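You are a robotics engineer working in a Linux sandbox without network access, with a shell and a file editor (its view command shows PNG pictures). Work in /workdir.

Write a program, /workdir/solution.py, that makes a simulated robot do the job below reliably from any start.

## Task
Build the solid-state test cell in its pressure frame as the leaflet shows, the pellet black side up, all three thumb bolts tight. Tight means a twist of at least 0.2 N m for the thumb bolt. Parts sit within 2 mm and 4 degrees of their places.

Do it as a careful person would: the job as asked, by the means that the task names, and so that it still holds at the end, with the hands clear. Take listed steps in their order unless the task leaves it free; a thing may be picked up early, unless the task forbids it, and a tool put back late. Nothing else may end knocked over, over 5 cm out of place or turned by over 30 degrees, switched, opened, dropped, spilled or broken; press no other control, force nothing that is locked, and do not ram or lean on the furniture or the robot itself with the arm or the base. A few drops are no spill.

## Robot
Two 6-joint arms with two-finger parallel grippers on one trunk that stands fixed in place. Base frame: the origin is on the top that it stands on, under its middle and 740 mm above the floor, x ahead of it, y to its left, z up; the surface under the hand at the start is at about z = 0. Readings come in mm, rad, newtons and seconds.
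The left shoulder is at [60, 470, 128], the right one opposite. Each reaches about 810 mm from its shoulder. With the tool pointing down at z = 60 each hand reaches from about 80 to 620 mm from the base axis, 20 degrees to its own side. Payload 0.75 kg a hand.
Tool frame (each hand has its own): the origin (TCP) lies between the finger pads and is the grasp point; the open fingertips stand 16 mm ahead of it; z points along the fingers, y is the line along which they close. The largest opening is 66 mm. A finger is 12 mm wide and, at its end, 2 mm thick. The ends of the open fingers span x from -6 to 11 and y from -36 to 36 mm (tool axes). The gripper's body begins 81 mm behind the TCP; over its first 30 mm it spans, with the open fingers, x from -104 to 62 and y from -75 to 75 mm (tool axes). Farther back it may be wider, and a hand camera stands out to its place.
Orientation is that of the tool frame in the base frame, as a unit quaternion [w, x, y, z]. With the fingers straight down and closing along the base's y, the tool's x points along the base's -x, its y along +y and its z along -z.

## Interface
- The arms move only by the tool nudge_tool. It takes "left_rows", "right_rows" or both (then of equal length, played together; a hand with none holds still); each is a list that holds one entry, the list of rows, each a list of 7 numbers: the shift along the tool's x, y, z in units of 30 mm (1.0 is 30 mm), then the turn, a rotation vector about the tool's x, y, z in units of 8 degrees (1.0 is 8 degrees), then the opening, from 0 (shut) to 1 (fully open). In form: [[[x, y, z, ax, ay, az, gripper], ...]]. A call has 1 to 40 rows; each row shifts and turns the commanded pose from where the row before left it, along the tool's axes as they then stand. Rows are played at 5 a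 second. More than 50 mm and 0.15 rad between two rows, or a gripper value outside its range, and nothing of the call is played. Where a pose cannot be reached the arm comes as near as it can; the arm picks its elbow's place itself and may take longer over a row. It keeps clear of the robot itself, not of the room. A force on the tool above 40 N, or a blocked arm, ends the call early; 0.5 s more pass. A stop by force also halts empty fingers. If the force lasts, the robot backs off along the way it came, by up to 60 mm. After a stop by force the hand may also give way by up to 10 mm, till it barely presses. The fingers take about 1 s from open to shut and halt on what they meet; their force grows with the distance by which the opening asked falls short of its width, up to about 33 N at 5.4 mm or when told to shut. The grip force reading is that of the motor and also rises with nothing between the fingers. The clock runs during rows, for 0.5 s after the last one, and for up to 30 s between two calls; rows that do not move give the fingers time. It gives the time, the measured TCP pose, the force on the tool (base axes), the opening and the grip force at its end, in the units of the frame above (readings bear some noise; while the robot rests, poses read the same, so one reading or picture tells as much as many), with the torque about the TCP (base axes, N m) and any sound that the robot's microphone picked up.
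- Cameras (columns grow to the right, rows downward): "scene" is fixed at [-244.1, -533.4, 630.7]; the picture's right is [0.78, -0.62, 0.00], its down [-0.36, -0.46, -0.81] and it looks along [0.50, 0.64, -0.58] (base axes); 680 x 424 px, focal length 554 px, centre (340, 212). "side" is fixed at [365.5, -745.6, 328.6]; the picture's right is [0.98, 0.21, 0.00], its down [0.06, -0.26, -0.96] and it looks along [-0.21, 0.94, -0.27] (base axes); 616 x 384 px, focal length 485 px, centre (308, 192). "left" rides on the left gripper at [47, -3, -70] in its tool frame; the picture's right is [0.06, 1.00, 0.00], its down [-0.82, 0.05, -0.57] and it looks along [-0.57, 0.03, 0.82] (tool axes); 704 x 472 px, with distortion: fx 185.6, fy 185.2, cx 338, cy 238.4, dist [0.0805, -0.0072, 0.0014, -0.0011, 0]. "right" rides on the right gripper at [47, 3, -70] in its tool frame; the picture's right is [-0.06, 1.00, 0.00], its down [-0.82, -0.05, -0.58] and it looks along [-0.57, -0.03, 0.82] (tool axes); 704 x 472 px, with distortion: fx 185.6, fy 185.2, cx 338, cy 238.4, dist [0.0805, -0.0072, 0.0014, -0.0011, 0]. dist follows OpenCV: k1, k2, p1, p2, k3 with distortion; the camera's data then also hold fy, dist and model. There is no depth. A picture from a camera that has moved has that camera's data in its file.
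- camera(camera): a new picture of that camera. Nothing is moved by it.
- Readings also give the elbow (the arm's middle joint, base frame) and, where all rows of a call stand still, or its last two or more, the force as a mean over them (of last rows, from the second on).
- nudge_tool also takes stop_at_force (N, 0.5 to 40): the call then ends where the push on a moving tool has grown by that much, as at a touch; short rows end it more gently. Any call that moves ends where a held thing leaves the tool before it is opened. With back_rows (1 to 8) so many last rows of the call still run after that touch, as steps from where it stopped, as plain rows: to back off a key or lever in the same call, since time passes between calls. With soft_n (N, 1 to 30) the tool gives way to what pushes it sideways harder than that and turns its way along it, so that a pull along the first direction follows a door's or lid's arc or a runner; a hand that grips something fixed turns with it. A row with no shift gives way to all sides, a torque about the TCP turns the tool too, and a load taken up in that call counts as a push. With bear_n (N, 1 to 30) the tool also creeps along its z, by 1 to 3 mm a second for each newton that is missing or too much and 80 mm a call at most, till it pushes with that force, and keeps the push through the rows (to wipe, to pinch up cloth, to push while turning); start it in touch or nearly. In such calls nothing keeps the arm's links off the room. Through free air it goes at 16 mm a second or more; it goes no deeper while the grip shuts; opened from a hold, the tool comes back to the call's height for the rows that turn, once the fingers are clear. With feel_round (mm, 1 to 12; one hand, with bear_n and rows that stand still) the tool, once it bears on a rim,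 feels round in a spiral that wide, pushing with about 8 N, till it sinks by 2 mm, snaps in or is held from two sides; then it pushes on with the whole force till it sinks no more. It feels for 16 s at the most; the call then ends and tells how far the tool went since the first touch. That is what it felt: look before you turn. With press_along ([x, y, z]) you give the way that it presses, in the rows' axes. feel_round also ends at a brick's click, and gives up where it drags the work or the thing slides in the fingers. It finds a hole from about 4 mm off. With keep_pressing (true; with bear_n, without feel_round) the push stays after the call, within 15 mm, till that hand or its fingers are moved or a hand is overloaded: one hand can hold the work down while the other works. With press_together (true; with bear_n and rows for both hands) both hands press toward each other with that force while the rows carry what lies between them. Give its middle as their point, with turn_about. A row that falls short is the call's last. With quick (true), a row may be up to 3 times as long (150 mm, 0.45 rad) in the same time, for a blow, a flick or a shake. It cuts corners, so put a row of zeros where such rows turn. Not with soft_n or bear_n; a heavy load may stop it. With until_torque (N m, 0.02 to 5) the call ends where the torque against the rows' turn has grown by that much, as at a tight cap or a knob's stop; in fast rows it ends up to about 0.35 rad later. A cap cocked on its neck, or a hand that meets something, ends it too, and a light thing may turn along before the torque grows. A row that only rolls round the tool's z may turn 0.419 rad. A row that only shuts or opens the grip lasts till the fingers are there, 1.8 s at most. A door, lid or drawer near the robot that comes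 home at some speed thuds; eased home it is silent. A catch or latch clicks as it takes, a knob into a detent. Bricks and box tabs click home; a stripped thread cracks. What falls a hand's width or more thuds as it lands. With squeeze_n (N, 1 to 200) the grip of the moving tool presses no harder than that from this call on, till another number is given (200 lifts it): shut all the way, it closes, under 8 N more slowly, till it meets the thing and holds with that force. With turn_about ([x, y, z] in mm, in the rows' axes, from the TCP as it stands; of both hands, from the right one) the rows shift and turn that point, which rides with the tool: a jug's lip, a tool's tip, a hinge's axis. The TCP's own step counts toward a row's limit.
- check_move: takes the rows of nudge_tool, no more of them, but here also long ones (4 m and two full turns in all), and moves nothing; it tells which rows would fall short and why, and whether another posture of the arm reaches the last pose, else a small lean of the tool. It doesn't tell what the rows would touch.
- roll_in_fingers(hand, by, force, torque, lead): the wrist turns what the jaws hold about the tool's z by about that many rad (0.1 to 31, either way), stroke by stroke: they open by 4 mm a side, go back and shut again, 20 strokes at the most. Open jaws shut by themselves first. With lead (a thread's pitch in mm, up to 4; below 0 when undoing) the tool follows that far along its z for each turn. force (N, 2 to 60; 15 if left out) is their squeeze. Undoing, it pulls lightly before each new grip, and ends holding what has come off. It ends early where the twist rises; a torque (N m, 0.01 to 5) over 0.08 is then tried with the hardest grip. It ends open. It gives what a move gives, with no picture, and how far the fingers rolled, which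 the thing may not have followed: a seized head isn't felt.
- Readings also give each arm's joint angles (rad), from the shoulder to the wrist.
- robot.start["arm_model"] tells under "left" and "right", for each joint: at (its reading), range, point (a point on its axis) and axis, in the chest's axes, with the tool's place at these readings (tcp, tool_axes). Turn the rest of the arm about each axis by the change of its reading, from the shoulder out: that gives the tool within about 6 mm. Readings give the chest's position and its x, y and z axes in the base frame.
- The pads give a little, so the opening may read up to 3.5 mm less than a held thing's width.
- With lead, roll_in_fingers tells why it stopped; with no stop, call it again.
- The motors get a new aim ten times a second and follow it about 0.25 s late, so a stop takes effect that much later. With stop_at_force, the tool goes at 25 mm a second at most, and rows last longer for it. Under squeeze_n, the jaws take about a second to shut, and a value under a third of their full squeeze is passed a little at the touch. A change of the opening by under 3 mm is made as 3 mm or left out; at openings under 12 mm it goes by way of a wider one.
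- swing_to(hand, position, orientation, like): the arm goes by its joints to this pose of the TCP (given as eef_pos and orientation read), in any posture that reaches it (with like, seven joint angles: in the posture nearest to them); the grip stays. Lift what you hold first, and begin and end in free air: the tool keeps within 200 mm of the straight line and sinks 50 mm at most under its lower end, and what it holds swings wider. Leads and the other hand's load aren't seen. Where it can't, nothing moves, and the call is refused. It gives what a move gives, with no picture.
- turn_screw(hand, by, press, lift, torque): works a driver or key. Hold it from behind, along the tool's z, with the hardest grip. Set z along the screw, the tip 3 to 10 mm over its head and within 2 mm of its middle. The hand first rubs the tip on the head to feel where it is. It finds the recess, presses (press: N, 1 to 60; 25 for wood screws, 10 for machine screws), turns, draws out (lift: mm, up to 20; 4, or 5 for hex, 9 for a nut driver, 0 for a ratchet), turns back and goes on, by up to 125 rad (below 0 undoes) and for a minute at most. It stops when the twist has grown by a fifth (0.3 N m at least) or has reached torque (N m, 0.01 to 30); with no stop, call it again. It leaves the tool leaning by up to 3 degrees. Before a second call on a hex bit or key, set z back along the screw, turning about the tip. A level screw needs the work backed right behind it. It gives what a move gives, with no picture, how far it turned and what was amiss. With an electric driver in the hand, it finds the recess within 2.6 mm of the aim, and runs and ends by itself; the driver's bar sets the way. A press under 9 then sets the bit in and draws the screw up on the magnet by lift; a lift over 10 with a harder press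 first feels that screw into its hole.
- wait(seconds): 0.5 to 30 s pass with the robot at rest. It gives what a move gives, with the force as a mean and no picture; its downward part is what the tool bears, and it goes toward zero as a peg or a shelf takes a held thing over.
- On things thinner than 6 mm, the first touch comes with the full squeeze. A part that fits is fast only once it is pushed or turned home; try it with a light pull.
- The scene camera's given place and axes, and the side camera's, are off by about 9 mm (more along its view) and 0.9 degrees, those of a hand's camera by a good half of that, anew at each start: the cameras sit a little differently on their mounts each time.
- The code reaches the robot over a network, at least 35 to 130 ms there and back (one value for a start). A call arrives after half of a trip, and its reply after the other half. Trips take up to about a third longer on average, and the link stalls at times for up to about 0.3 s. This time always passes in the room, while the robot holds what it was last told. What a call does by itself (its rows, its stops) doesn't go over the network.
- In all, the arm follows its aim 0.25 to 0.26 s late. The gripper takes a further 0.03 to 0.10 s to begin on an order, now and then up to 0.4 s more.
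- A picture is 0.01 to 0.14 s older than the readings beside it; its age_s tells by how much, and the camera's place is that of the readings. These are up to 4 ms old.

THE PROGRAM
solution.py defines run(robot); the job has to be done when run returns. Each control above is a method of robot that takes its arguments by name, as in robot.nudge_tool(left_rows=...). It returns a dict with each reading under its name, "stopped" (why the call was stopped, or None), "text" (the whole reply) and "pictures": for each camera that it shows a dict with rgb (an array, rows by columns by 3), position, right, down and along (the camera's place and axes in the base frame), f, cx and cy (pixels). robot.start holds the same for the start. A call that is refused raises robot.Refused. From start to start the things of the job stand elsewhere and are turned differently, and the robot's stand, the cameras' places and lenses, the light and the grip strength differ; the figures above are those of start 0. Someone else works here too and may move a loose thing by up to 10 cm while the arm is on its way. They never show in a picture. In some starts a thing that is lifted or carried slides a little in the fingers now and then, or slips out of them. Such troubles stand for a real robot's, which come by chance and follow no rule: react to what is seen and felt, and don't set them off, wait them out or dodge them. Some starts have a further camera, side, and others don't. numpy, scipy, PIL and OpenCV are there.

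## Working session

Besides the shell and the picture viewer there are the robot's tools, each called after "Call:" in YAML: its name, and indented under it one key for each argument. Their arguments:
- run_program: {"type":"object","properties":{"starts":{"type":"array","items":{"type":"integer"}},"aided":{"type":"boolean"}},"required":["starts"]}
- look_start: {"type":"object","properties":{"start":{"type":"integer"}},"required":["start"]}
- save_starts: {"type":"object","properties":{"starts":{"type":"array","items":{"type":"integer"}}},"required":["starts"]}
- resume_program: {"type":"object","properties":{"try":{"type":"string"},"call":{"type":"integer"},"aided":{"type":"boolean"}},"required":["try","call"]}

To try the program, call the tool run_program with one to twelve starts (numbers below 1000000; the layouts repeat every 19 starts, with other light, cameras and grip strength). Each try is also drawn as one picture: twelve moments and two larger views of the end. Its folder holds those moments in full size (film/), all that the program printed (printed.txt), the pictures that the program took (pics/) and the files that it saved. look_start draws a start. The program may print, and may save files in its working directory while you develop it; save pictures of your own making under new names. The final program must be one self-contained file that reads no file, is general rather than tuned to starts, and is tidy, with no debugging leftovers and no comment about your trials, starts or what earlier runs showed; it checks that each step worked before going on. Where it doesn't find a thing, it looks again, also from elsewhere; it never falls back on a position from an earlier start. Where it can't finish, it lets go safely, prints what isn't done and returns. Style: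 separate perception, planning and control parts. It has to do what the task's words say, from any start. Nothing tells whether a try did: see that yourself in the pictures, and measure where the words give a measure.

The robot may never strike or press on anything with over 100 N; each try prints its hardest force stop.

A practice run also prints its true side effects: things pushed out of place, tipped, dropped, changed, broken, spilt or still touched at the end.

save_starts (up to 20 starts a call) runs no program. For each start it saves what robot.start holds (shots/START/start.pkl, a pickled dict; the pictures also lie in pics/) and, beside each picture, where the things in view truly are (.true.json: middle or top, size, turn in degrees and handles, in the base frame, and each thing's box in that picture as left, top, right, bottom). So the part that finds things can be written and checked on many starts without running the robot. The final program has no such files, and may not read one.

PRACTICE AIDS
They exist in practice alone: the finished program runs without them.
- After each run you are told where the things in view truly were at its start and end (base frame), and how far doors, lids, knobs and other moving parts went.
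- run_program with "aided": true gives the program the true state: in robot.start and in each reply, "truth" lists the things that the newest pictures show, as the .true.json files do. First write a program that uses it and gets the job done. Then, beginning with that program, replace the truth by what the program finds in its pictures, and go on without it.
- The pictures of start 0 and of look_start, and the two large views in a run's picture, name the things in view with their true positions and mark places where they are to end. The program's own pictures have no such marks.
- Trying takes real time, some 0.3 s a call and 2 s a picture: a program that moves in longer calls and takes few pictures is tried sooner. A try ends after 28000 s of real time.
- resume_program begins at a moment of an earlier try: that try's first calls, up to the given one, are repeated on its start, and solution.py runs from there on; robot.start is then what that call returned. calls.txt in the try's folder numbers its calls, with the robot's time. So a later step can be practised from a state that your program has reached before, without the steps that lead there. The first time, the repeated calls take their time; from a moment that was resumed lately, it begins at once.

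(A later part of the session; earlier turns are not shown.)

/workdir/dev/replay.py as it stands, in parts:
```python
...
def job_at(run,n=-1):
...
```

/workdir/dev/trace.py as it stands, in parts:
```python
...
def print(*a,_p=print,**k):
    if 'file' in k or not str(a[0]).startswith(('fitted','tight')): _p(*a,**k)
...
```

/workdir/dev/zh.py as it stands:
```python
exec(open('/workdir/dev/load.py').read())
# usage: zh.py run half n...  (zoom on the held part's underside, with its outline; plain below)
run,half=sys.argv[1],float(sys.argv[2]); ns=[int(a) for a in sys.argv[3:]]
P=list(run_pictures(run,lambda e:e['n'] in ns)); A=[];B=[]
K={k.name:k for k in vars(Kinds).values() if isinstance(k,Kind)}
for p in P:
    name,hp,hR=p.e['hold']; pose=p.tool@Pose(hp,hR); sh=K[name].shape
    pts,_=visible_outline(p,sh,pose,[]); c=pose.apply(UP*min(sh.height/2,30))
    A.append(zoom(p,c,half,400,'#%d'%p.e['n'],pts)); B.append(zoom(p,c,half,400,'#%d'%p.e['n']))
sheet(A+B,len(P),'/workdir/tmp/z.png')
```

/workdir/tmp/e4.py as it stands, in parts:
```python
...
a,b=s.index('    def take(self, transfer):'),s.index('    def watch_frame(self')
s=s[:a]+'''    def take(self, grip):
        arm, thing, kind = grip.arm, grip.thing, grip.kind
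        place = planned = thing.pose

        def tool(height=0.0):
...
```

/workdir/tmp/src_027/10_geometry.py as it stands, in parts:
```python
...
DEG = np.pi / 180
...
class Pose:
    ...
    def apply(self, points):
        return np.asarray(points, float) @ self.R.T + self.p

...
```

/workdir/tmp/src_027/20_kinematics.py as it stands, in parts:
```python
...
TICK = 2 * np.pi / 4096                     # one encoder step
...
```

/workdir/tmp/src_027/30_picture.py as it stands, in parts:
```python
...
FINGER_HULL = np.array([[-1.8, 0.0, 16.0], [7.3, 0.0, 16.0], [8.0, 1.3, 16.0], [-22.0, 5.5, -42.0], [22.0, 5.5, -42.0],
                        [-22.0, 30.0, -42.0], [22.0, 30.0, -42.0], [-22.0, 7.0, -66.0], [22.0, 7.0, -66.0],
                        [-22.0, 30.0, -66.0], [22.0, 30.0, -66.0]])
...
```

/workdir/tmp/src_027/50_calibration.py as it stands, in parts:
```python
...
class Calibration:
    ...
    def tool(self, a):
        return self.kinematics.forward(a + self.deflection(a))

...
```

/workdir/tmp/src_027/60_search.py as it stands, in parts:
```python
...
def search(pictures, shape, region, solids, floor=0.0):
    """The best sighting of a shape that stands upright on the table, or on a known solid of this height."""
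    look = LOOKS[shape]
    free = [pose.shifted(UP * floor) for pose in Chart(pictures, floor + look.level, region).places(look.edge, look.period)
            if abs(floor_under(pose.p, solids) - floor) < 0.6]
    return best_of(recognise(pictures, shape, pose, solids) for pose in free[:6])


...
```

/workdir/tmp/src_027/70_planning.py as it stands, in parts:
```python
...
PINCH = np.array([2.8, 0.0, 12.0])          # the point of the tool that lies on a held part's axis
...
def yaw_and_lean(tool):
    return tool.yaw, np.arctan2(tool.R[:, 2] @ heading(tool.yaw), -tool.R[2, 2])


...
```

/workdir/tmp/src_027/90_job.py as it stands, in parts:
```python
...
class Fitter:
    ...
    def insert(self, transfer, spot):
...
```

```bash
cd /workdir; sed -n 98,140p runs/027_start93/notes.txt | cut -c1-300; cat > tmp/a93.py <<'E'
import sys; sys.path.insert(0,'/workdir/dev')
import pickle, numpy as np
exec(open('/workdir/dev/replay.py').read()) if False else None
E
cat dev/replay.py; cat dev/zq.py; cat dev/zl.py; cat dev/load.py
```

```text
 634 TAKE pellet left 0 [251.68, 277.08, 22.0] 0
 647   loose #93 [-0.14, -1.48, 0.09] 0.84 52 [-0.81, 0.11, -0.09]
 658   floor 1.05 6.0
 663   loose #94 [-0.13, 0.18, 0.12] 0.91 50 
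 668   loose #95 [-0.32, -0.22, 0.14] 0.98 24 
 670   hold [1.73, -0.05, 17.69] 12.2 4.4
 670 SET DOWN [205.0, 125.0, 0.0] 0.0
 674   held #96 [0.42, 0.03, -0.67] [-0.03, -0.21, 0.0] 0.87 24 z 18.94
 685   floor -0.38 11.2
 691 TAKE pellet right 12 [204.1, 125.91, 0.0] 0
 706   loose #97 [0.12, -2.23, 0.01] 0.85 51 [-0.6, 0.12, -0.1]
 717   floor -0.51 4.9
 720   loose #98 [0.04, 0.48, 0.04] 0.86 51 
 723   loose #99 [-0.53, -0.87, -0.03] 0.92 24 
 726   hold [1.24, 0.09, 17.12] 12.2 7.9
 732   held #100 [0.31, 0.02, -0.16] [-0.01, -0.4, -0.0] 0.97 24 z 99.71
 732   base #100 [-1.06, -0.43, 0.17, 0.15]
 732   fitted cell body [-0.04, -1.59, 43.18] 0.31 0.84 291
 738   feed 2.4 6 end 2.4(1.1,-0.5)5N | 4.6(0.2,-0.4)2 2.6(0.2,-0.7)2 3.0(0.0,0.3)-0 2.8(-0.3,0.1)0 2.5(1.1,-0.5)4 2.4(1.1,-0.5)5
 738   held #101 [0.11, -0.01, -0.27] [-0.0, -0.42, -0.0] 0.95 24 z 81.47
 738   base #101 [-0.13, 0.11, 0.48, -0.08]
 738   fitted cell body [0.15, -1.61, 43.38] 0.18 0.8 209
 747   feed 2.4 10 end 0.5(-0.1,1.0)10N | 4.4(-0.6,0.9)-0 3.4(-0.6,0.4)1 1.1(-0.9,-0.1)-0 2.6(0.4,-0.1)-1 2.5(-0.6,0.8)0 1.8(0.4,-0.1)2 1.1(0.4,-0.6)1 0.7(-0.4,-0.1)1 0.3(-0.3,0.4)3 0.5(-0.1,1.0)10
 747   held #102 [-0.51, -0.09, -0.26] [0.24, -4.78, -0.02] 0.93 24 z 79.95
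 747   base #102 [-0.1, 0.07, 0.69, 0.06]
 747   fitted cell body [-0.23, -1.55, 43.67] 0.28 0.77 205
 759   feed 2.4 11 end 0.5(0.2,0.4)4N | 3.4(0.1,1.0)-1 3.7(0.7,0.4)-0 1.6(0.4,-0.7)0 4.0(0.3,0.2)-0 2.6(0.2,0.0)-1 1.9(-0.0,-0.3)0 1.9(-0.0,-0.3)-0 0.6(-0.0,-0.3)2 0.6(-0.0,-0.3)1 0.6(0.1,0.1)2 0.5(0.2,0.4)4
 759   held #103 [0.14, 0.07, -0.39] [0.04, -0.13, -0.01] 0.93 23 z 80.16
 759   base #103 [-0.03, 0.17, 0.29, -0.01]
 759   fitted cell body [-0.46, -1.66, 43.25] 0.3 0.76 209
 766   feed 2.4 7 end 2.5(-0.1,0.4)5N | 1.8(0.2,0.8)-2 3.7(0.2,0.8)-2 5.1(0.1,1.2)1 2.7(-0.3,-1.4)3 2.7(-0.1,-0.2)1 2.6(-0.1,0.6)4 2.5(-0.1,0.4)5
 766   held #104 [0.19, 0.08, -0.32] [-0.03, -0.09, 0.0] 0.84 23 z 81.67
 766   base #104 [-0.03, -0.16, 0.47, -0.02]
 766   fitted cell body [-0.89, -1.1, 43.37] 0.27 0.79 202
 777   feed 2.4 13 end 2.2(2.2,0.0)7N | 3.1(1.5,0.1)-0 3.2(1.3,-0.5)-1 2.9(1.6,0.5)3 3.0(1.4,-0.6)0 3.1(2.0,-0.7)0 3.0(2.2,0.4)0 2.8(2.1,-0.4)0 2.9(2.1,-0.4)-0 2.4(2.2,0.2)4 2.3(2.2,0.0)3 2.3(2.1,0.1)6 2.2(2.2,-0.0)6 2.2(2.2,0.0)7
 777   held #105 [0.13, -0.07, -0.16] [-0.01, 0.07, 0.0] 0.83 23 z 81.38
 777   base #105 [-0.09, -0.24, 0.27, 0.03]
 777   fitted cell body [-0.78, -1.1, 43.09] 0.25 0.77 205
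 783   feed 2.4 7 end 2.7(0.3,0.1)4N | 3.3(0.4,0.6)0 3.0(0.6,1.1)5 2.9(0.6,1.2)3 3.0(0.4,0.5)2 3.1(0.3,0.2)1 2.8(0.4,0.7)4 2.7(0.3,0.1)4
 783   held #106 [-0.11, 0.06, 0.47] [-0.01, 0.47, 0.01] 0.96 23 z 81.13
 783   base #106 [-0.02, 0.39, 0.29, -0.05]
 783   fitted cell body [-0.01, -1.54, 43.1] 0.18 0.75 214
 788   feed 2.4 5 end 2.3(-0.7,-1.1)6N | 2.9(-0.7,-0.3)1 2.5(-0.9,-0.9)4 2.6(-0.1,-0.1)3 2.7(-0.4,0.1)5 2.3(-0.7,-1.1)6
# job_at(run, n): a Job with the world and calibration of a logged moment
exec(open('/workdir/dev/an45.py').read().split("if __name__")[0]); import time
def job_at(run,n=-1):
    L,M=pickle.load(open(f'/workdir/runs/{run}/log.pkl','rb')); e=L[n-1 if n>0 else n]; s=int(run.split('start')[1])
    class R: start=pickle.load(open(f'/workdir/shots/{s if s<38 else s%19}/start.pkl','rb'))
    j=Job(R); w=j.world; o=world_of(e); w.base,w.things,w.fixtures=o.base,o.things,o.fixtures
    for h,c in CONTENTS.items():
        for t in w.things:
            if any(t.kind is k and np.linalg.norm(t.pose.p-w.fixtures[h].apply(np.array(p)))<12 for k,p in c): t.holder=h
    for a in j.arms: a.calibration.values[:]=[m for m in M if m[1]==a.side][-1][11]
    return j
# zq.py RUN half x y z n... : zoom on a point
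exec(open('/workdir/dev/load.py').read())
run,half=sys.argv[1],int(sys.argv[2]); pt=np.array(list(map(float,sys.argv[3:6]))); ns=list(map(int,sys.argv[6:]))
ims=[zoom(p,pt,half,400,'%d %s'%(p.e['n'],p.tag)) for p in run_pictures(run,lambda e:e['n'] in ns)]
sheet(ims,min(3,len(ims)),'/workdir/tmp/z.png')
# zl.py RUN half kindname n... : loose part's believed outline in the pictures
exec(open('/workdir/dev/an45.py').read().split("if __name__")[0])
run,half,name=sys.argv[1],int(sys.argv[2]),sys.argv[3]; ns=list(map(int,sys.argv[4:])); ims=[]
for p in run_pictures(run,lambda e:e['n'] in ns):
    w=world_of(p.e); th=min([t for t in w.things if name in t.kind.name and t.fitted is None],key=lambda t:np.linalg.norm(t.pose.apply(UP*t.kind.shape.height/2)-p.tool.p))
    pts,_=visible_outline(p,th.kind.shape,th.pose,[])
    ims.append(zoom(p,th.pose.apply(UP*th.kind.shape.height/2),half,400,'%d %s'%(p.e['n'],p.tag),pts[::2]))
    print(p.e['n'],p.tool.p,np.array(yaw_and_lean(p.tool))/DEG,p.angles)
sheet(ims,min(3,len(ims)),'/workdir/tmp/z.png')
import glob,pickle,sys
for f in sorted(glob.glob('/workdir/src/*.py')): exec(compile(open(f).read(),f,'exec'))
np.set_printoptions(linewidth=220,suppress=True,precision=2)
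def old_pictures(run):
    """pictures of the early data runs with nominal poses"""
    L=pickle.load(open(f'/workdir/runs/{run}/log.pkl','rb')); st=L[0]['r']; last=st; out=[]
    K={h:Kinematics(st['arm_model'][h],np.array([0,0,128.])) for h in('left','right')}
    rd=lambda r,h:np.array(r[h+'_joint angles'])[JOINTS]*K[h].signs
    M={h:Pose(st[h+'_eef_pos'],Rotation.from_quat(np.roll(st[h+'_orientation'],-1)).as_matrix()).inverse()@camera_pose(st['pictures'][h]) for h in K}
    for e in L:
        if 'left_eef_pos' in e['r']: last=e['r']
        if e['call']=='camera' and e['kw']['camera'] in K:
            h=e['kw']['camera']; a=rd(last,h)
            p=Picture(e['r']['pictures'][h],a,K[h].forward(a),M[h],last[h+'_opening']); p.h=h; p.tag=e['tag']; p.truth=e['r'].get('truth'); out.append(p)
    return out,K,M,st
def sheet(ims,cols,name):
    ims=list(ims)
    while len(ims)%cols: ims.append(ims[0]*0)
    cv2.imwrite(name,np.vstack([np.hstack(ims[i:i+cols]) for i in range(0,len(ims),cols)]))
def crop(pic,pts,size=300,half=None,extra=(),centre=None):
    uv=pic.project(pts); c=(uv.min(0)+uv.max(0))/2 if centre is None else centre; half=half or np.ptp(uv,axis=0).max()/2+8; k=size/(2*half)
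    A=np.array([[k,0,size/2-k*c[0]],[0,k,size/2-k*c[1]]]); im=cv2.warpAffine(np.ascontiguousarray(pic.rgb[:,:,::-1]),A,(size,size),flags=cv2.INTER_CUBIC)
    for col,P in[((0,0,255),pts)]+list(extra):
        if len(P):
            for u in pic.project(P)@A[:,:2].T+A[:,2]: cv2.circle(im,(int(u[0]*4),int(u[1]*4)),4,col,-1,cv2.LINE_AA,2)
    return im

def old_calibrated(st_,fingers=True):
    P,K,M,st=old_pictures(f'011_start{st_}'); C={h:Calibration(K[h],M[h]) for h in K}
    t=[t for t in st['truth'] if t['name']=='pressure frame base'][0]; base=Pose(at_height(t['centre'],0),rot_z(t['yaw']*DEG))
    def update():
        for p in P: p.tool=C[p.h].tool(p.angles); p.mount=C[p.h].mount; p.mask_fingers()
    if fingers:
        for h in K:
            for p in [p for p in P if p.h==h and p.tag=='survey'][:2]:
                f=find_fingertips(p)
                if f.support>.6: C[h].note_fingers(p,f)
        base=calibrate(list(C.values()),base)
    update()
    for search,doubt in((35,[15]*3+[.05]*3),(4,[3]*3+[.02]*3)):
        for h in K: C[h].base_sightings=[]
        for p in P:
            f=fit_pose(p,BASE,base,doubt,search); p.basefit=f
            if f.support*f.points>(100 if search>10 else 70) and f.support>.75: C[p.h].note_base(p,f)
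        base=calibrate(list(C.values()),base); update()
    return P,C,base,st
def calibrated_pictures():
    D=pickle.load(open('/workdir/tmp/cal.pkl','rb'))
    for s,(P,base,truth) in D.items():
        for p in P: p.start=s; p.base=base; yield p
def revive(p):
    q=Picture(dict(rgb=p.rgb,f=p.focal[0],fy=p.focal[1],cx=p.centre[0],cy=p.centre[1],dist=p.distortion),p.angles,p.tool,p.mount,p.opening); q.mask_fingers()
    for k in('tag','truth','h','start','base'): setattr(q,k,getattr(p,k,None))
    return q

import os
def run_pictures(run,pick=lambda e:True):
    """pictures of a logged run, with the poses believed at the time"""
    L=pickle.load(open(f'/workdir/runs/{run}/log.pkl','rb')); L=L[0] if isinstance(L,tuple) else L
    files=sorted((f for f in glob.glob(f'/workdir/runs/{run}/pics/*.png') if not os.path.basename(f).startswith('000')),key=lambda f:int(os.path.basename(f).split('_')[0]))
    for e in L:
        if not pick(e): continue
        f,c,d=e['lens']; p=Picture(dict(rgb=cv2.imread(files[e['n']-1])[:,:,::-1].copy(),f=f[0],fy=f[1],cx=c[0],cy=c[1],dist=d),e['angles'],Pose(*e['tool']),Pose(*e['mount']),e['opening'])
        p.mask_fingers(); p.e=e; p.tag=e['tag']; p.base=e['base'] and Pose(*e['base']); p.h=e['side']; yield p
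def zoom(p,point,half=45,size=300,label=None,pts=()):
    c=p.project(np.array(point,float)); k=size/(2*half); A=np.array([[-k,0,size/2+k*c[0]],[0,-k,size/2+k*c[1]]])
    im=cv2.warpAffine(np.ascontiguousarray(p.rgb[:,:,::-1]),A,(size,size),flags=cv2.INTER_CUBIC)
    if len(pts):
        for u in p.project(pts)@A[:,:2].T+A[:,2]: cv2.circle(im,(int(u[0]*4),int(u[1]*4)),4,(0,0,255),-1,cv2.LINE_AA,2)
    cv2.putText(im,label or p.tag,(3,12),0,.45,(0,255,255),1); return im

def survey_set(run,calibrated=True):
    """survey pictures with the run's final calibration recovered from its logged base pictures"""
    s=int(run.split('start')[1]); st=pickle.load(open(f'/workdir/shots/{s if s<38 else s%19}/start.pkl','rb'))
    class R: start=st
    W=World(); L=Link(R); A={h:Arm(L,h,W) for h in('left','right')}
    P=list(run_pictures(run,lambda e:e['tag'] in('survey','fingers','base')))
    for h in A: A[h].calibration.nominal_mount=[p for p in P if p.h==h][0].mount
    for p in P: p.arm=A[p.h]
    def update():
        for p in P: p.tool=p.arm.calibration.tool(p.angles); p.mount=p.arm.calibration.mount; p.mask_fingers()
    update()
    for p in P:
        if p.tag=='fingers':
            f=find_fingertips(p)
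            if f.support>.6: p.arm.calibration.note_fingers(p,f)
    C=[a.calibration for a in A.values()]; base=calibrate(C,P[0].base); update()
    if calibrated:
        for search,doubt in((35,[15]*3+[.05]*3),(4,[3]*3+[.02]*3)):
            for c in C: c.base_sightings=[]
            for p in P:
                if p.tag=='base' or calibrated=='all':
                    f=fit_pose(p,BASE,base,doubt,search)
                    if f.support*f.points>70 and f.support>.7: p.arm.calibration.note_base(p,f)
            base=calibrate(C,base); update()
    return P,A,base
```

```bash
cd /workdir; sed -n 140,200p runs/027_start93/notes.txt | cut -c1-260; python3 dev/zh.py 027_start93 40 100 101 102 103 104 106 107 108 109; tail -30 runs/027_start93/calls.txt | cut -c1-200
```

```text
 788   feed 2.4 5 end 2.3(-0.7,-1.1)6N | 2.9(-0.7,-0.3)1 2.5(-0.9,-0.9)4 2.6(-0.1,-0.1)3 2.7(-0.4,0.1)5 2.3(-0.7,-1.1)6
 788   held #107 [0.08, -0.09, -0.44] [0.04, -0.15, -0.01] 0.89 23 z 81.6
 788   base #107 [0.16, -0.4, 0.42, -0.04]
 788   fitted cell body [-0.38, -1.14, 43.27] 0.19 0.74 208
 793   feed 2.4 5 end 2.7(0.8,-1.0)6N | 3.0(1.1,0.1)2 2.9(0.5,0.5)4 2.9(0.3,-0.0)6 2.7(0.9,-0.2)6 2.7(0.8,-1.0)6
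 793   held #108 [0.15, 0.0, -0.3] [0.05, -0.08, -0.01] 0.94 23 z 81.98
 793   base #108 [0.16, 0.07, 0.54, 0.04]
 793   fitted cell body [-0.65, -0.7, 43.43] 0.17 0.75 209
 802   feed 2.4 10 end 3.0(-1.5,0.1)6N | 3.2(-2.0,-0.2)2 2.9(-2.1,0.0)2 3.0(-2.1,0.1)3 3.1(-2.0,0.4)3 2.9(-1.9,0.6)4 3.1(-1.5,0.0)2 3.1(-1.4,0.3)2 3.1(-1.4,0.3)2 3.2(-1.4,0.3)4 3.0(-1.5,0.1)6
 802   held #109 [0.1, 0.06, -0.13] [0.01, 0.02, -0.0] 0.89 23 z 82.21
 802   base #109 [-0.34, 0.36, 0.59, -0.02]
 802   fitted cell body [-0.88, 0.25, 43.46] 0.18 0.79 208
 809   feed 2.4 7 end 1.4(0.1,0.6)9N | 2.6(-0.2,0.8)1 2.5(-0.2,0.7)1 2.5(-0.3,0.4)1 2.5(-0.1,0.2)1 1.7(0.3,0.1)5 1.6(0.1,0.9)5 1.4(0.1,0.6)9
 809   held #110 [-1.0, 0.05, 1.08] [0.05, -6.27, -0.0] 0.98 23 z 79.61
 809   base #110 [0.04, -0.17, 0.55, 0.02]
 809   fitted cell body [-1.29, 0.29, 43.52] 0.26 0.69 217
 816 RECOVER the right hand is held back by something
 819 SET DOWN [203.73, 123.29, 0.0] 0.01
 825   held #111 [0.31, -0.0, -0.46] [0.06, -0.17, -0.0] 1.0 23 z 11.47
 825 RECOVER a pose is out of the right arm's reach
 829 SET DOWN [203.73, 123.29, 0.0] 0.01
 831   held #112 [0.2, 0.03, -0.35] [0.06, -0.06, -0.0] 0.99 23 z 11.39
 831 RECOVER a pose is out of the right arm's reach
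 834 SET DOWN [203.73, 123.29, 0.0] 0.01
 836   held #113 [0.05, 0.02, -0.14] [0.06, -0.03, 0.0] 1.0 23 z 15.46
 836 RECOVER a pose is out of the right arm's reach
 840 SET DOWN [203.73, 123.29, 0.0] 0.01
 842   held #114 [0.1, -0.0, -0.13] [0.05, 0.02, 0.0] 1.0 23 z 12.55
 842 RECOVER a pose is out of the right arm's reach
 846 SET DOWN [203.73, 123.29, 0.0] 0.01
 847   held #115 [0.05, 0.0, -0.09] [0.05, 0.04, 0.0] 1.0 23 z 13.26
 847 RECOVER a pose is out of the right arm's reach
 851 SET DOWN [203.73, 123.29, 0.0] 0.01
 853   held #116 [-0.0, 0.01, -0.0] [0.04, 0.04, 0.0] 1.0 23 z 13.86
 853 RECOVER a pose is out of the right arm's reach
 857 SET DOWN [203.73, 123.29, 0.0] 0.01
 858   held #117 [-0.01, -0.02, 0.0] [0.04, 0.02, 0.0] 1.0 23 z 19.77
 858 GIVE UP a pose is out of the right arm's reach
 862 SET DOWN [203.73, 123.29, 0.0] 0.01
 864   held #118 [0.1, 0.02, -0.11] [0.05, 0.04, 0.0] 1.0 23 z 12.23
 864 END
682 842.3 s swing_to
683 842.4 s camera
684 843.2 s swing_to
685 843.9 s swing_to
686 845.3 s nudge_tool
687 846.1 s swing_to
688 847.1 s nudge_tool
689 847.8 s swing_to
690 847.9 s camera
691 848.7 s swing_to
692 849.5 s swing_to
693 850.8 s nudge_tool
694 851.6 s swing_to
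695 852.6 s nudge_tool
696 853.4 s swing_to
697 853.4 s camera
698 854.2 s swing_to
699 855.0 s swing_to
700 856.4 s nudge_tool
701 857.1 s swing_to
702 858.1 s nudge_tool
703 858.9 s swing_to
704 858.9 s camera
705 859.8 s swing_to
706 860.5 s swing_to
707 861.9 s nudge_tool
708 862.6 s swing_to
709 863.6 s nudge_tool
710 864.4 s swing_to
711 864.5 s camera
```

View /workdir/tmp/z.png

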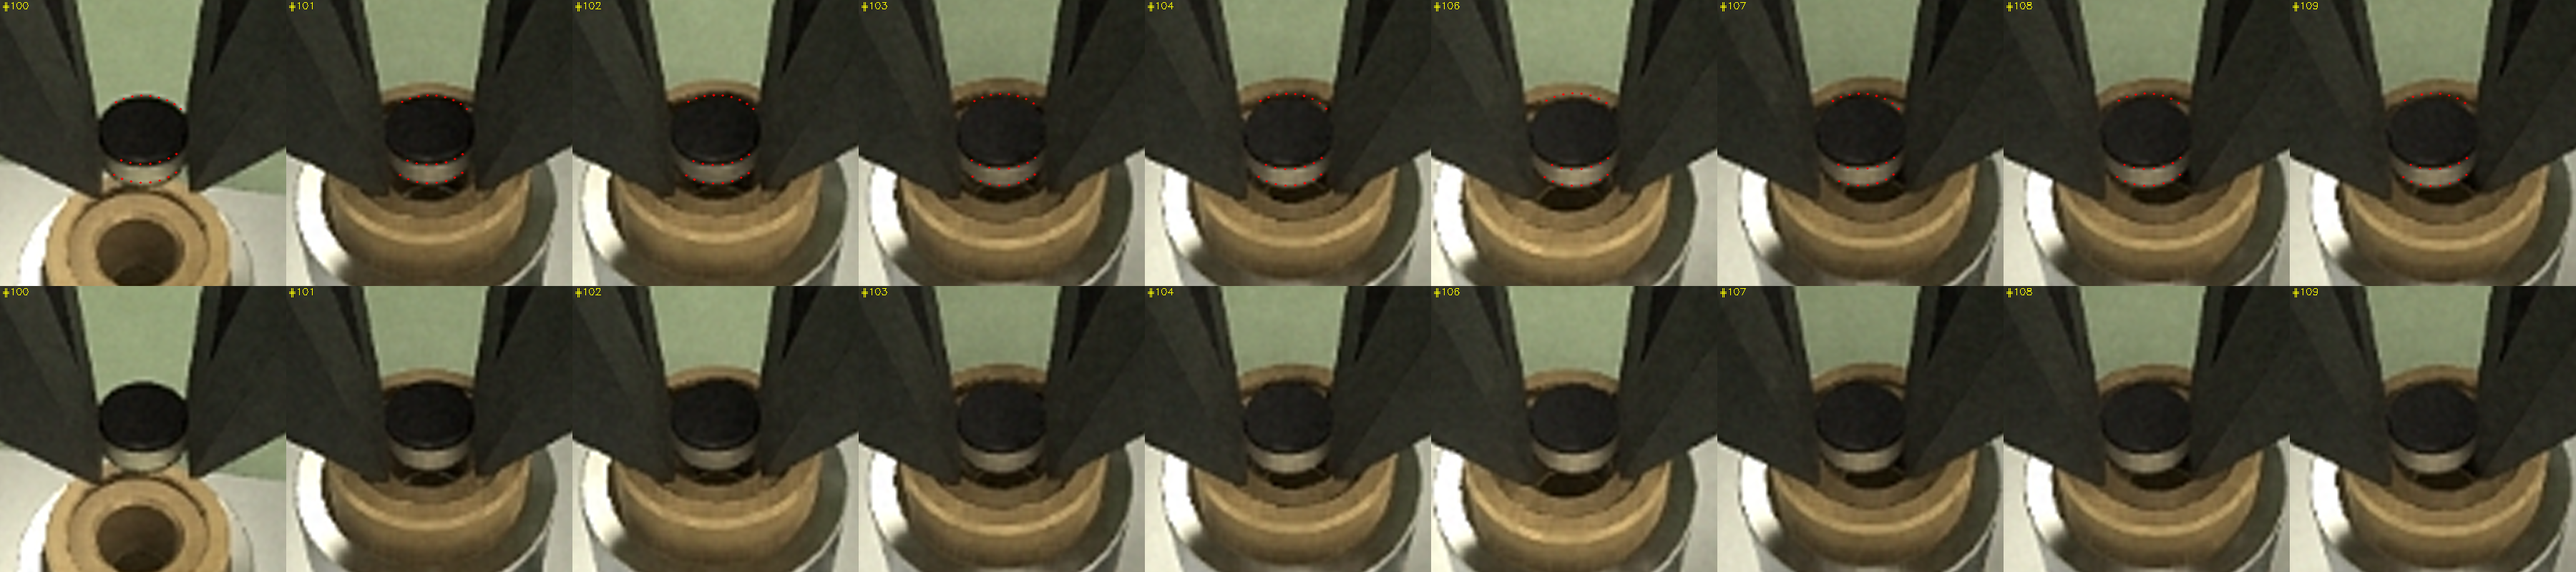

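```bash
cd /workdir; cat > tmp/mv.py <<'E'
exec(open('/workdir/dev/replay.py').read())
run,t0,t1=sys.argv[1],float(sys.argv[2]),float(sys.argv[3])
j=job_at(run); L,M=pickle.load(open(f'/workdir/runs/{run}/log.pkl','rb'))
for m in M:
    if t0<=m[6]<=t1:
        a=[a for a in j.arms if a.side==m[1]][0]; T=a.calibration.tool(m[5])
        print('%.1f'%m[6],m[0],m[1],'pinch',T.apply(PINCH),'tipz %.2f'%T.apply(FINGER_HULL[:2])[:,2].min(),np.array(yaw_and_lean(T))/DEG,'F',np.array(m[10]),'ang',m[5],'aim-ang',(m[3]-m[5])/TICK)
E
cp tmp/mv.py dev/mv.py; python3 dev/mv.py 027_start93 705 727; grep -h -A6 "TAKE pellet" runs/02[257]*/notes.txt | grep -E "TAKE pellet|hold \[" | cut -c1-70 | paste - - | head -70
```

```text
705.5 play right pinch [205.44 125.59  44.02] tipz 39.17 [90.81 12.06] F [-1.9 -5.4  0.3] ang [ 1.31  0.91  0.7   0.07  1.31 -0.26] aim-ang [  1.25  -6.43 -11.52   2.11  -2.54  -1.29]
706.3 swing right pinch [205.47 125.91  44.26] tipz 39.40 [90.82 12.12] F [-1.6 -3.8  0. ] ang [ 1.31  0.91  0.7   0.07  1.31 -0.26] aim-ang [  1.19  -6.79 -10.42   2.1   -2.57  -1.29]
707.8 play right pinch [205.54 127.14  44.45] tipz 39.60 [90.93 12.03] F [ 0.3 -0.2  0.1] ang [ 1.31  0.92  0.68  0.07  1.32 -0.27] aim-ang [  0.98 -13.57   3.15   2.04 -10.39  -0.63]
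710.0 play right pinch [204.49 123.02  12.5 ] tipz 7.68 [90.99 11.57] F [-0.5 -2.5  0.5] ang [ 1.31  0.92  0.79  0.07  1.22 -0.27] aim-ang [  0.31 -11.45   4.42   2.09 -10.36  -0.89]
710.7 swing right pinch [204.67 123.53  10.59] tipz 5.75 [90.95 11.79] F [0.1 1.9 0.8] ang [ 1.31  0.92  0.79  0.07  1.21 -0.27] aim-ang [  0.31 -11.44  -0.12   2.09  -3.17  -0.89]
711.5 play right pinch [204.17 123.35  10.67] tipz 5.82 [90.91 11.96] F [ 0.9  3.5 -0.7] ang [ 1.31  0.92  0.8   0.08  1.2  -0.27] aim-ang [  1.11 -26.24  -3.36   0.99  -2.67  -1.83]
712.3 swing right pinch [204.09 122.95  10.77] tipz 5.93 [90.92 11.86] F [ 0.5  1.  -0.3] ang [ 1.31  0.92  0.8   0.08  1.21 -0.27] aim-ang [  1.14 -26.05  -3.35   1.    -4.06  -1.83]
713.0 swing right pinch [204.14 124.46  10.99] tipz 6.13 [90.87 12.27] F [-1.6 -4.  -0.1] ang [ 1.31  0.92  0.8   0.08  1.2  -0.27] aim-ang [  0.03  -6.81 -11.82  -0.33   0.14   0.33]
713.8 swing right pinch [203.76 122.95   8.68] tipz 3.84 [90.88 11.88] F [ 0.   1.  -0.6] ang [ 1.31  0.92  0.81  0.08  1.2  -0.27] aim-ang [ 0.03 -6.72 -6.09 -0.5   1.84  0.33]
714.6 swing right pinch [204.66 123.82   9.01] tipz 4.16 [90.93 11.94] F [-2.1 -5.   0. ] ang [ 1.31  0.92  0.8   0.07  1.2  -0.27] aim-ang [-0.13 -8.74 -7.31  2.47 -5.74  0.33]
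715.4 swing right pinch [203.98 123.4    6.12] tipz 1.28 [90.85 11.96] F [0.4 1.  0.8] ang [ 1.31  0.92  0.81  0.08  1.19 -0.27] aim-ang [ 0.2  -7.34 -5.46  0.56  2.39  0.33]
716.2 swing right pinch [203.77 122.99   4.34] tipz -0.49 [90.85 11.78] F [-0.5 -3.7 -0.3] ang [ 1.31  0.92  0.81  0.08  1.19 -0.27] aim-ang [-0.1  -9.05 -6.04  0.28 -5.12  0.33]
716.9 swing right pinch [203.76 123.02   4.36] tipz -0.48 [90.85 11.79] F [-1.1 -2.7  0. ] ang [ 1.31  0.92  0.81  0.08  1.19 -0.27] aim-ang [-0.02 -7.98 -5.87 -0.19 -5.55  0.33]
717.7 swing right pinch [204.32 123.85   4.24] tipz -0.61 [90.86 12.  ] F [-0.7  1.9  4.9] ang [ 1.31  0.92  0.81  0.08  1.19 -0.27] aim-ang [-0.09 -7.6  -0.73  0.81 -1.13  0.33]
718.7 play right pinch [205.   127.01  13.49] tipz 8.61 [91.16 12.55] F [ 1.4  5.6 -0.4] ang [ 1.31  0.92  0.78  0.08  1.21 -0.28] aim-ang [  0.66 -29.22   4.59   0.3   -9.08  -0.11]
719.5 swing right pinch [205.27 127.25  13.02] tipz 8.12 [91.16 12.79] F [ 0.7  6.  -0.4] ang [ 1.31  0.92  0.79  0.08  1.2  -0.28] aim-ang [  0.42 -26.8   -1.54   1.54  -2.09  -0.11]
720.3 swing right pinch [204.23 124.1    6.91] tipz 2.05 [91.11 12.17] F [-0.6 -0.7  0.9] ang [ 1.31  0.92  0.81  0.08  1.19 -0.28] aim-ang [ 0.16 -7.65 -5.08  1.14  2.11  0.33]
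723.5 play right pinch [204.09 121.02   4.11] tipz -0.70 [90.98 11.47] F [-1.6 -3.  -0.2] ang [ 1.3   0.92  0.81  0.08  1.2  -0.28] aim-ang [ 1.52 -8.22 -9.07 -0.82 -2.22  0.33]
725.4 play right pinch [203.76 121.1   39.77] tipz 34.94 [90.94 11.61] F [-0.2  0.9 -1.6] ang [ 1.3   0.89  0.75  0.08  1.29 -0.27] aim-ang [ -0.16 -24.87 -14.54   0.83   1.63   0.71]
726.2 swing right pinch [203.75 121.13  40.38] tipz 35.55 [90.94 11.66] F [ 0.6  0.9 -1.4] ang [ 1.3   0.89  0.75  0.08  1.29 -0.27] aim-ang [ -0.18 -24.08 -14.77   0.83   1.65   0.71]
 563 TAKE pellet left 0 [324.68, 299.91, 22.0] to [244.78, 104.66, 65.	 588   hold [3.75, 0.08, 19.39] 11.9 6.0
 426 TAKE pellet left 0 [370.89, 240.74, 22.0] to [227.45, 4.75, 65.0]	 443   hold [2.8, 0.08, 18.38] 11.6 10.0
 504 TAKE pellet left 8 [294.05, 163.21, 22.0] to [186.7, -65.04, 65.0	 536   hold [3.95, 0.13, 18.96] 12.2 7.0
 570 TAKE pellet right 0 [185.87, -64.03, 81.0] to [186.7, -65.04, 65.	 615 TAKE pellet right 0 [184.58, -64.26, 81.0] to [186.7, -65.04, 65.
 654 TAKE pellet right 0 [184.2, -64.0, 81.0] to [186.7, -65.04, 65.0]	 699 TAKE pellet right 0 [184.96, -64.61, 81.0] to [186.7, -65.04, 65.
 734 TAKE pellet right 0 [185.13, -64.96, 81.0] to [186.7, -65.04, 65.	 783 TAKE pellet right 0 [184.84, -65.1, 81.0] to [186.7, -65.04, 65.0
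 823 TAKE pellet right 0 [184.43, -65.37, 81.0] to [186.7, -65.04, 65.	 870 TAKE pellet right 0 [184.99, -65.65, 81.0] to [186.7, -65.04, 65.
 461 TAKE pellet left 0 [286.63, 257.89, 22.0] to [211.93, 24.35, 65.0	 485   hold [1.73, 0.04, 18.9] 12.4 4.5
 895 TAKE pellet left 0 [371.85, 239.92, 22.0] to [227.77, 4.6, 65.0]	 921   hold [2.92, -0.16, 17.92] 12.0 6.4
 450 TAKE pellet left 0 [372.37, 216.9, 22.0] to [277.99, -30.31, 65.0	 506 TAKE pellet left 0 [373.47, 216.16, 22.0] to [277.99, -30.31, 65.
 551 TAKE pellet left 0 [373.64, 217.38, 22.0] to [277.99, -30.31, 65.	 576   hold [3.63, 0.11, 18.97] 12.1 7.4
 604 TAKE pellet right 0 [278.35, -31.16, 81.0] to [277.99, -30.31, 65	 659 TAKE pellet right 0 [278.94, -32.07, 81.0] to [277.99, -30.31, 65
 702 TAKE pellet right 0 [279.1, -32.2, 81.0] to [277.99, -30.31, 65.0	 743 TAKE pellet right 0 [279.17, -31.79, 81.0] to [277.99, -30.31, 65
 792 TAKE pellet right 0 [279.63, -32.0, 81.0] to [277.99, -30.31, 65.	 834 TAKE pellet left 0 [279.31, -31.79, 81.0] to [277.99, -30.31, 65.
 464 TAKE pellet left 0 [325.28, 232.34, 22.0] to [286.44, 15.92, 65.0	 496   hold [2.99, -0.2, 18.57] 12.0 6.5
 535 TAKE pellet left -4 [202.2, 161.9, 22.0] to [180.91, -71.77, 65.0	 560   hold [2.04, 0.04, 19.08] 12.0 8.2
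 495 TAKE pellet left 0 [288.67, 263.03, 22.0] to [234.5, 58.08, 65.0]	 522   hold [1.67, -0.09, 19.05] 12.2 6.7
 469 TAKE pellet left 0 [252.08, 274.71, 22.0] to [205.0, 125.0, 0.0]	 500   hold [1.15, -0.0, 17.31] 12.2 7.5
 516 TAKE pellet right 12 [204.91, 125.13, 0.0] to [155.82, -14.54, 65	 555   hold [4.29, 0.03, 19.09] 12.2 4.2
 506 TAKE pellet left 0 [324.49, 301.01, 22.0] 0	 540   hold [2.69, 0.02, 18.36] 12.5 3.6
 505 TAKE pellet left 8 [294.28, 162.23, 22.0] 0	 536   hold [3.73, 0.11, 19.33] 12.2 3.9
 497 TAKE pellet left 8 [279.16, 128.65, 22.0] 0	 521   hold [2.26, 0.04, 18.62] 12.4 4.1
 542 TAKE pellet left 8 [281.44, 128.92, 22.0] 0	 572   hold [4.24, -0.0, 18.46] 12.0 7.4
 423 TAKE pellet left 0 [371.65, 217.05, 22.0] 0	 454   hold [3.65, 0.0, 20.6] 12.2 5.5
 521 TAKE pellet left 0 [325.53, 232.49, 22.0] 0	 555   hold [3.19, 0.14, 18.7] 12.0 6.4
 670 TAKE pellet left 0 [297.1, 147.26, 22.0] 0	 710   hold [3.26, -0.02, 18.27] 11.9 6.8
 725 TAKE pellet right 8 [330.76, 50.19, 0.0] 0	 761   hold [6.04, 0.11, 18.71] 12.2 3.8
 447 TAKE pellet left 4 [344.39, 224.61, 22.0] 0	 484   hold [2.96, 0.12, 17.62] 12.1 7.1
 492 TAKE pellet left -8 [276.53, 288.88, 22.0] 0	 521   hold [1.04, 0.11, 18.78] 12.2 5.8
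 545 TAKE pellet left 0 [327.13, 166.69, 22.0] 0	 571   hold [2.67, 0.23, 18.29] 11.8 7.7
 634 TAKE pellet left 0 [251.68, 277.08, 22.0] 0	 670   hold [1.73, -0.05, 17.69] 12.2 4.4
 691 TAKE pellet right 12 [204.1, 125.91, 0.0] 0	 726   hold [1.24, 0.09, 17.12] 12.2 7.9
```

```bash
cd /workdir; cat > tmp/a1.py <<'E'
exec(open('/workdir/dev/replay.py').read())
R=[]
for d in sorted(glob.glob('/workdir/runs/027_*')):
    run=os.path.basename(d); j=job_at(run); L,M=pickle.load(open(f'{d}/log.pkl','rb'))
    for p,m in zip(M,M[1:]):
        if m[0]=='play' and p[1]==m[1] and p[0]=='swing' and np.abs(m[2]-m[3]).max()<1e-9:
            a=[a for a in j.arms if a.side==m[1]][0]; f=lambda q:a.calibration.tool(q).apply(PINCH)
            R.append((np.linalg.norm(f(p[5])-f(p[4])),np.abs(p[3]-p[2]).max()/TICK,np.linalg.norm(f(m[5])-f(m[4])),(f(m[5])-f(m[4]))[2],m[6]-p[6],m[7] is not None))
R=np.array(R)
for lo,hi in((0,.5),(.5,1),(1,2),(2,3),(3,4),(4,6),(6,30)):
  for held in(0,1):
    s=R[(R[:,0]>=lo)&(R[:,0]<hi)&(R[:,5]==held)]
    if len(s): print(lo,hi,held,len(s),np.percentile(s[:,2],[50,75,90,97,100]),np.percentile(s[:,3],[3,25,50,75,97]))
print()
for lo,hi in((0,.1),(.1,4),(4,8),(8,12),(12,18),(18,60)):
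    s=R[(R[:,1]>=lo)&(R[:,1]<hi)&(R[:,5]==0)]
    if len(s): print(lo,hi,len(s),np.percentile(s[:,2],[50,75,90,97,100]),np.percentile(s[:,3],[3,25,50,75,97]))
E
python3 tmp/a1.py
```

```text
0 0.5 0 341 [0.72 1.21 1.95 2.85 5.28] [-1.54 -0.14  0.07  0.44  2.67]
0 0.5 1 141 [0.45 0.77 1.17 1.5  1.86] [-0.13  0.01  0.07  0.18  0.5 ]
0.5 1 0 237 [0.8  1.25 1.72 2.19 4.17] [-1.67 -0.25 -0.    0.46  1.6 ]
0.5 1 1 24 [0.65 0.98 1.45 1.76 1.87] [-0.43  0.05  0.15  0.28  0.65]
1 2 0 252 [0.76 1.15 1.69 2.23 4.74] [-1.79 -0.45 -0.02  0.32  1.51]
1 2 1 4 [1.4  1.97 2.15 2.23 2.27] [0.1  0.11 0.14 0.21 0.32]
2 3 0 75 [0.71 1.03 1.6  2.16 2.51] [-1.39 -0.47 -0.1   0.09  1.23]
2 3 1 1 [0.34 0.34 0.34 0.34 0.34] [-0.21 -0.21 -0.21 -0.21 -0.21]
3 4 0 25 [0.47 0.83 1.03 1.53 1.7 ] [-0.65 -0.08  0.02  0.1   1.1 ]
4 6 0 88 [0.47 0.69 0.84 1.11 1.23] [-0.4  -0.04  0.03  0.16  0.58]
6 30 0 6 [0.78 1.05 2.63 3.71 4.17] [-2.48 -0.69 -0.35 -0.02  0.05]

0 0.1 530 [0.79 1.26 1.94 2.8  5.28] [-1.6  -0.24  0.08  0.61  2.56]
0.1 4 107 [0.78 1.15 1.83 2.63 3.01] [-2.18 -0.46 -0.03  0.08  1.72]
4 8 122 [0.63 0.99 1.45 1.96 3.7 ] [-1.58 -0.36 -0.04  0.08  0.64]
8 12 76 [0.74 1.18 1.6  2.12 2.62] [-1.44 -0.35 -0.    0.24  1.18]
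12 18 48 [0.76 1.13 1.73 1.85 1.98] [-1.57 -0.18  0.07  0.42  1.45]
18 60 7 [0.89 1.26 2.52 3.67 4.17] [-2.31  0.11  0.39  0.64  0.84]
```

```bash
cd /workdir; cat >> tmp/a1.py <<'E'
print()
for lo,hi in((0,1.2),(1.2,1.6),(1.6,2),(2,2.5),(2.5,3),(3,5),(5,50)):
    s=R[(R[:,4]>=lo)&(R[:,4]<hi)&(R[:,5]==0)]
    if len(s): print(lo,hi,len(s),np.percentile(s[:,2],[50,75,90,97,100]),np.percentile(s[:,3],[3,25,50,75,97]))
# ring and pellet takes: tip height at shutting
import re
for d in sorted(glob.glob('/workdir/runs/027_*')):
    run=os.path.basename(d); N=open(d+'/notes.txt').read().split('\n'); j=job_at(run); L,M=pickle.load(open(f'{d}/log.pkl','rb'))
    for i,l in enumerate(N):
        if 'TAKE' in l and ('ring' in l or 'pellet' in l):
            k=i+1
            while k<len(N) and not re.search('TAKE|SEAT|END',N[k]): k+=1
            blk=N[i:k+1]; fl=[b for b in blk if 'floor' in b]; lo=[b for b in blk if 'loose' in b]
            if not fl or len(lo)<3: print(run,l,'short'); continue
            tf=float(fl[0].split()[0]); n=int(lo[2].split('#')[1].split()[0]); n0=int(lo[1].split('#')[1].split()[0]); e=L[n-1]; a=[a for a in j.arms if a.side==e['side']][0]
            tz=lambda q:a.calibration.tool(q).apply(FINGER_HULL[:2])[:,2].min()
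            mf=[m for m in M if m[6]<tf+1 and m[1]==e['side'] and m[0]=='swing'][-1]
            ms=[m for m in M if m[6]<=e['t']+.01 and m[1]==e['side']][-1]
            print(run[4:],l[10:36],'before %.1f after %.1f'%(tz(ms[4])-tz(mf[5]),tz(ms[5])-tz(mf[5])),'moved',a.calibration.tool(ms[5]).p-a.calibration.tool(ms[4]).p,'op',e['opening'],[b[5:60] for b in blk if 'RECOVER' in b or 'SEAT' in b],'feeds',sum('feed' in b for b in blk))
E
python3 tmp/a1.py | tail -62
```

```text
2 3 0 75 [0.71 1.03 1.6  2.16 2.51] [-1.39 -0.47 -0.1   0.09  1.23]
2 3 1 1 [0.34 0.34 0.34 0.34 0.34] [-0.21 -0.21 -0.21 -0.21 -0.21]
3 4 0 25 [0.47 0.83 1.03 1.53 1.7 ] [-0.65 -0.08  0.02  0.1   1.1 ]
4 6 0 88 [0.47 0.69 0.84 1.11 1.23] [-0.4  -0.04  0.03  0.16  0.58]
6 30 0 6 [0.78 1.05 2.63 3.71 4.17] [-2.48 -0.69 -0.35 -0.02  0.05]

0 0.1 530 [0.79 1.26 1.94 2.8  5.28] [-1.6  -0.24  0.08  0.61  2.56]
0.1 4 107 [0.78 1.15 1.83 2.63 3.01] [-2.18 -0.46 -0.03  0.08  1.72]
4 8 122 [0.63 0.99 1.45 1.96 3.7 ] [-1.58 -0.36 -0.04  0.08  0.64]
8 12 76 [0.74 1.18 1.6  2.12 2.62] [-1.44 -0.35 -0.    0.24  1.18]
12 18 48 [0.76 1.13 1.73 1.85 1.98] [-1.57 -0.18  0.07  0.42  1.45]
18 60 7 [0.89 1.26 2.52 3.67 4.17] [-2.31  0.11  0.39  0.64  0.84]

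0 1.2 59 [0.63 1.28 2.1  2.83 4.68] [-0.2   0.    0.14  0.99  2.7 ]
1.2 1.6 350 [0.81 1.28 1.91 2.8  4.74] [-1.62 -0.2   0.13  0.62  2.46]
1.6 2 85 [0.73 1.2  1.96 3.25 5.28] [-1.34 -0.33 -0.    0.38  3.24]
2 2.5 133 [0.66 1.13 1.51 1.97 2.95] [-1.45 -0.2   0.    0.31  1.21]
2.5 3 369 [0.64 0.95 1.37 1.9  3.7 ] [-1.6  -0.29 -0.03  0.1   1.05]
3 5 27 [0.99 1.39 2.06 2.96 4.17] [-2.5  -0.93 -0.04  0.14  0.63]
5 50 1 [1.98 1.98 1.98 1.98 1.98] [-1.07 -1.07 -1.07 -1.07 -1.07]
start76 lower seal ring left 0 [32 before 8.4 after 10.0 moved [0.8  0.13 1.65] op 21.8 ['SEAT lower seal ring True'] feeds 1
start76 pellet left 0 [324.49, 301 before 10.0 after 10.5 moved [ 0.51 -0.2   0.42] op 12.5 ['SEAT pellet True'] feeds 1
start76 upper seal ring left 0 [32 before 10.2 after 10.2 moved [0.03 0.45 0.05] op 20.7 ['SEAT upper seal ring True'] feeds 1
start77 lower seal ring right 8 [2 before 7.6 after 9.4 moved [-0.08  0.02  1.75] op 21.6 ['SEAT lower seal ring True'] feeds 1
start77 pellet left 8 [294.28, 162 before 10.8 after 10.7 moved [ 0.56 -0.71 -0.12] op 12.2 ['SEAT pellet True'] feeds 1
start77 upper seal ring left -8 [2 before 9.5 after 9.5 moved [0.19 0.1  0.  ] op 21.6 ['RECOVER the upper seal ring has left the fingers'] feeds 0
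start77 upper seal ring left 8 [28 before 8.9 after 10.3 moved [ 0.5  -0.79  1.35] op 20.9 ['SEAT upper seal ring True'] feeds 1
start80 lower seal ring right 0 [2 before 9.5 after 6.8 moved [-0.98 -0.35 -2.74] op 21.4 ['SEAT lower seal ring True'] feeds 1
start80 pellet left 8 [279.16, 128 before 9.9 after 9.9 moved [-0.4   1.66 -0.05] op 12.4 ['RECOVER the left arm was stopped: stopped in row 7 (lef'] feeds 0
start80 pellet left 8 [281.44, 128 before 10.0 after 10.1 moved [ 0.29 -0.18  0.04] op 12.0 ['SEAT pellet True'] feeds 1
start80 upper seal ring left 8 [27 before 9.7 after 8.7 moved [-0.71 -0.19 -1.06] op 21.6 ['RECOVER the upper seal ring has left the fingers'] feeds 0
start80 upper seal ring left 8 [27 before 9.6 after 9.3 moved [-0.31  0.38 -0.35] op 21.6 ['RECOVER the upper seal ring has left the fingers'] feeds 0
start80 upper seal ring left 8 [27 before 9.1 after 9.1 moved [-0.46 -0.35  0.03] op 20.8 ['SEAT upper seal ring True'] feeds 1
start81 lower seal ring left 0 [36 before 8.7 after 8.5 moved [ 0.57  0.66 -0.2 ] op 22.0 ['SEAT lower seal ring True'] feeds 1
start81 pellet left 0 [371.65, 217 before 10.5 after 12.7 moved [ 0.31 -0.09  2.17] op 12.2 ['SEAT pellet True'] feeds 1
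start81 upper seal ring left 0 [36 before 10.0 after 9.5 moved [ 0.01 -0.28 -0.46] op 22.0 ['SEAT upper seal ring True'] feeds 1
027_start83  271 TAKE lower seal ring left 0 [317.2, 143.6, 22.0] 0 short
027_start83  300 TAKE lower seal ring left 0 [318.04, 142.64, 22.0] 0 short
start83 lower seal ring left 0 [31 before 8.3 after 9.3 moved [ 0.26 -0.27  1.  ] op 21.4 ['RECOVER the lower seal ring has left the fingers', 'SEAT lower seal ring True'] feeds 1
start83 pellet left 0 [325.53, 232 before 10.7 after 10.7 moved [0. 0. 0.] op 12.0 ['SEAT pellet True'] feeds 1
start83 upper seal ring left 0 [32 before 10.1 after 10.1 moved [-0.28  0.34 -0.02] op 20.7 ['SEAT upper seal ring True'] feeds 1
start85 lower seal ring right 4 [2 before 8.1 after 8.1 moved [ 0.49  1.46 -0.01] op 21.8 ['SEAT lower seal ring True'] feeds 1
start85 pellet left 0 [297.1, 147. before 10.2 after 10.2 moved [ 0.28 -0.11 -0.  ] op 11.9 [] feeds 0
start85 pellet right 8 [330.76, 50 before 2.2 after 2.7 moved [0.7  1.87 0.55] op 12.2 ['SEAT pellet True'] feeds 1
start85 upper seal ring right 16 [ before 9.5 after 9.9 moved [-0.63  0.34  0.44] op 21.2 ['RECOVER the upper seal ring has left the fingers'] feeds 0
start85 upper seal ring right 16 [ before 9.7 after 9.5 moved [ 0.04  0.67 -0.2 ] op 21.6 ['SEAT upper seal ring True'] feeds 1
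start86 lower seal ring left 0 [34 before 8.5 after 9.4 moved [-0.04  0.12  0.88] op 21.8 ['SEAT lower seal ring True'] feeds 1
start86 pellet left 4 [344.39, 224 before 10.0 after 9.3 moved [-0.66  1.04 -0.75] op 12.1 ['SEAT pellet True'] feeds 1
start86 upper seal ring left 0 [34 before 9.0 after 9.4 moved [ 0.33 -0.06  0.32] op 22.0 ['SEAT upper seal ring True'] feeds 1
start87 lower seal ring right 4 [2 before 8.8 after 9.2 moved [-0.28  0.53  0.41] op 21.6 ['SEAT lower seal ring True'] feeds 1
start88 lower seal ring left -8 [2 before 9.0 after 10.0 moved [-0.36 -0.68  0.99] op 21.7 ['SEAT lower seal ring True'] feeds 1
start88 pellet left -8 [276.53, 28 before 10.6 after 10.3 moved [ 0.    0.42 -0.33] op 12.2 ['SEAT pellet True'] feeds 1
start88 upper seal ring left -8 [2 before 9.4 after 8.3 moved [-0.11  0.25 -1.1 ] op 21.7 ['SEAT upper seal ring True'] feeds 1
start89 lower seal ring left 0 [32 before 8.7 after 9.9 moved [-0.56  0.16  1.18] op 21.8 ['RECOVER the lower seal ring has left the fingers'] feeds 0
027_start89  351 TAKE lower seal ring left 0 [319.84, 75.77, 22.0] 0 short
start89 lower seal ring left 0 [32 before 8.6 after 7.1 moved [-0.26  1.76 -1.46] op 21.8 ['SEAT lower seal ring True'] feeds 1
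start89 pellet left 0 [327.13, 166 before 10.1 after 10.1 moved [ 0.13  0.25 -0.04] op 11.8 ['SEAT pellet True'] feeds 1
start89 upper seal ring left 0 [32 before 10.3 after 8.7 moved [ 0.06  0.82 -1.57] op 21.8 ['SEAT upper seal ring True'] feeds 1
start91 lower seal ring left 0 [27 before 8.6 after 7.5 moved [ 0.18 -1.62 -1.07] op 21.7 ['SEAT lower seal ring True'] feeds 1
start93 lower seal ring left 16 [2 before 8.8 after 9.7 moved [ 0.48 -0.56  0.86] op 21.6 ['SEAT lower seal ring True'] feeds 1
start93 pellet left 0 [251.68, 277 before 10.5 after 9.9 moved [-0.57  0.61 -0.58] op 12.2 [] feeds 0
start93 pellet right 12 [204.1, 12 before 2.7 after -0.1 moved [-0.06 -2.94 -2.8 ] op 12.2 ['RECOVER the right hand is held back by something', "RECOVER a pose is out of the right arm's reach", "RECOVER a pose is out of the right arm's reach", "RECOVER a pose is out of the right arm's reach", "RECOVER a pose is out of the right arm's reach", "RECOVER a pose is out of the right arm's reach", "RECOVER a pose is out of the right arm's reach"] feeds 10
```

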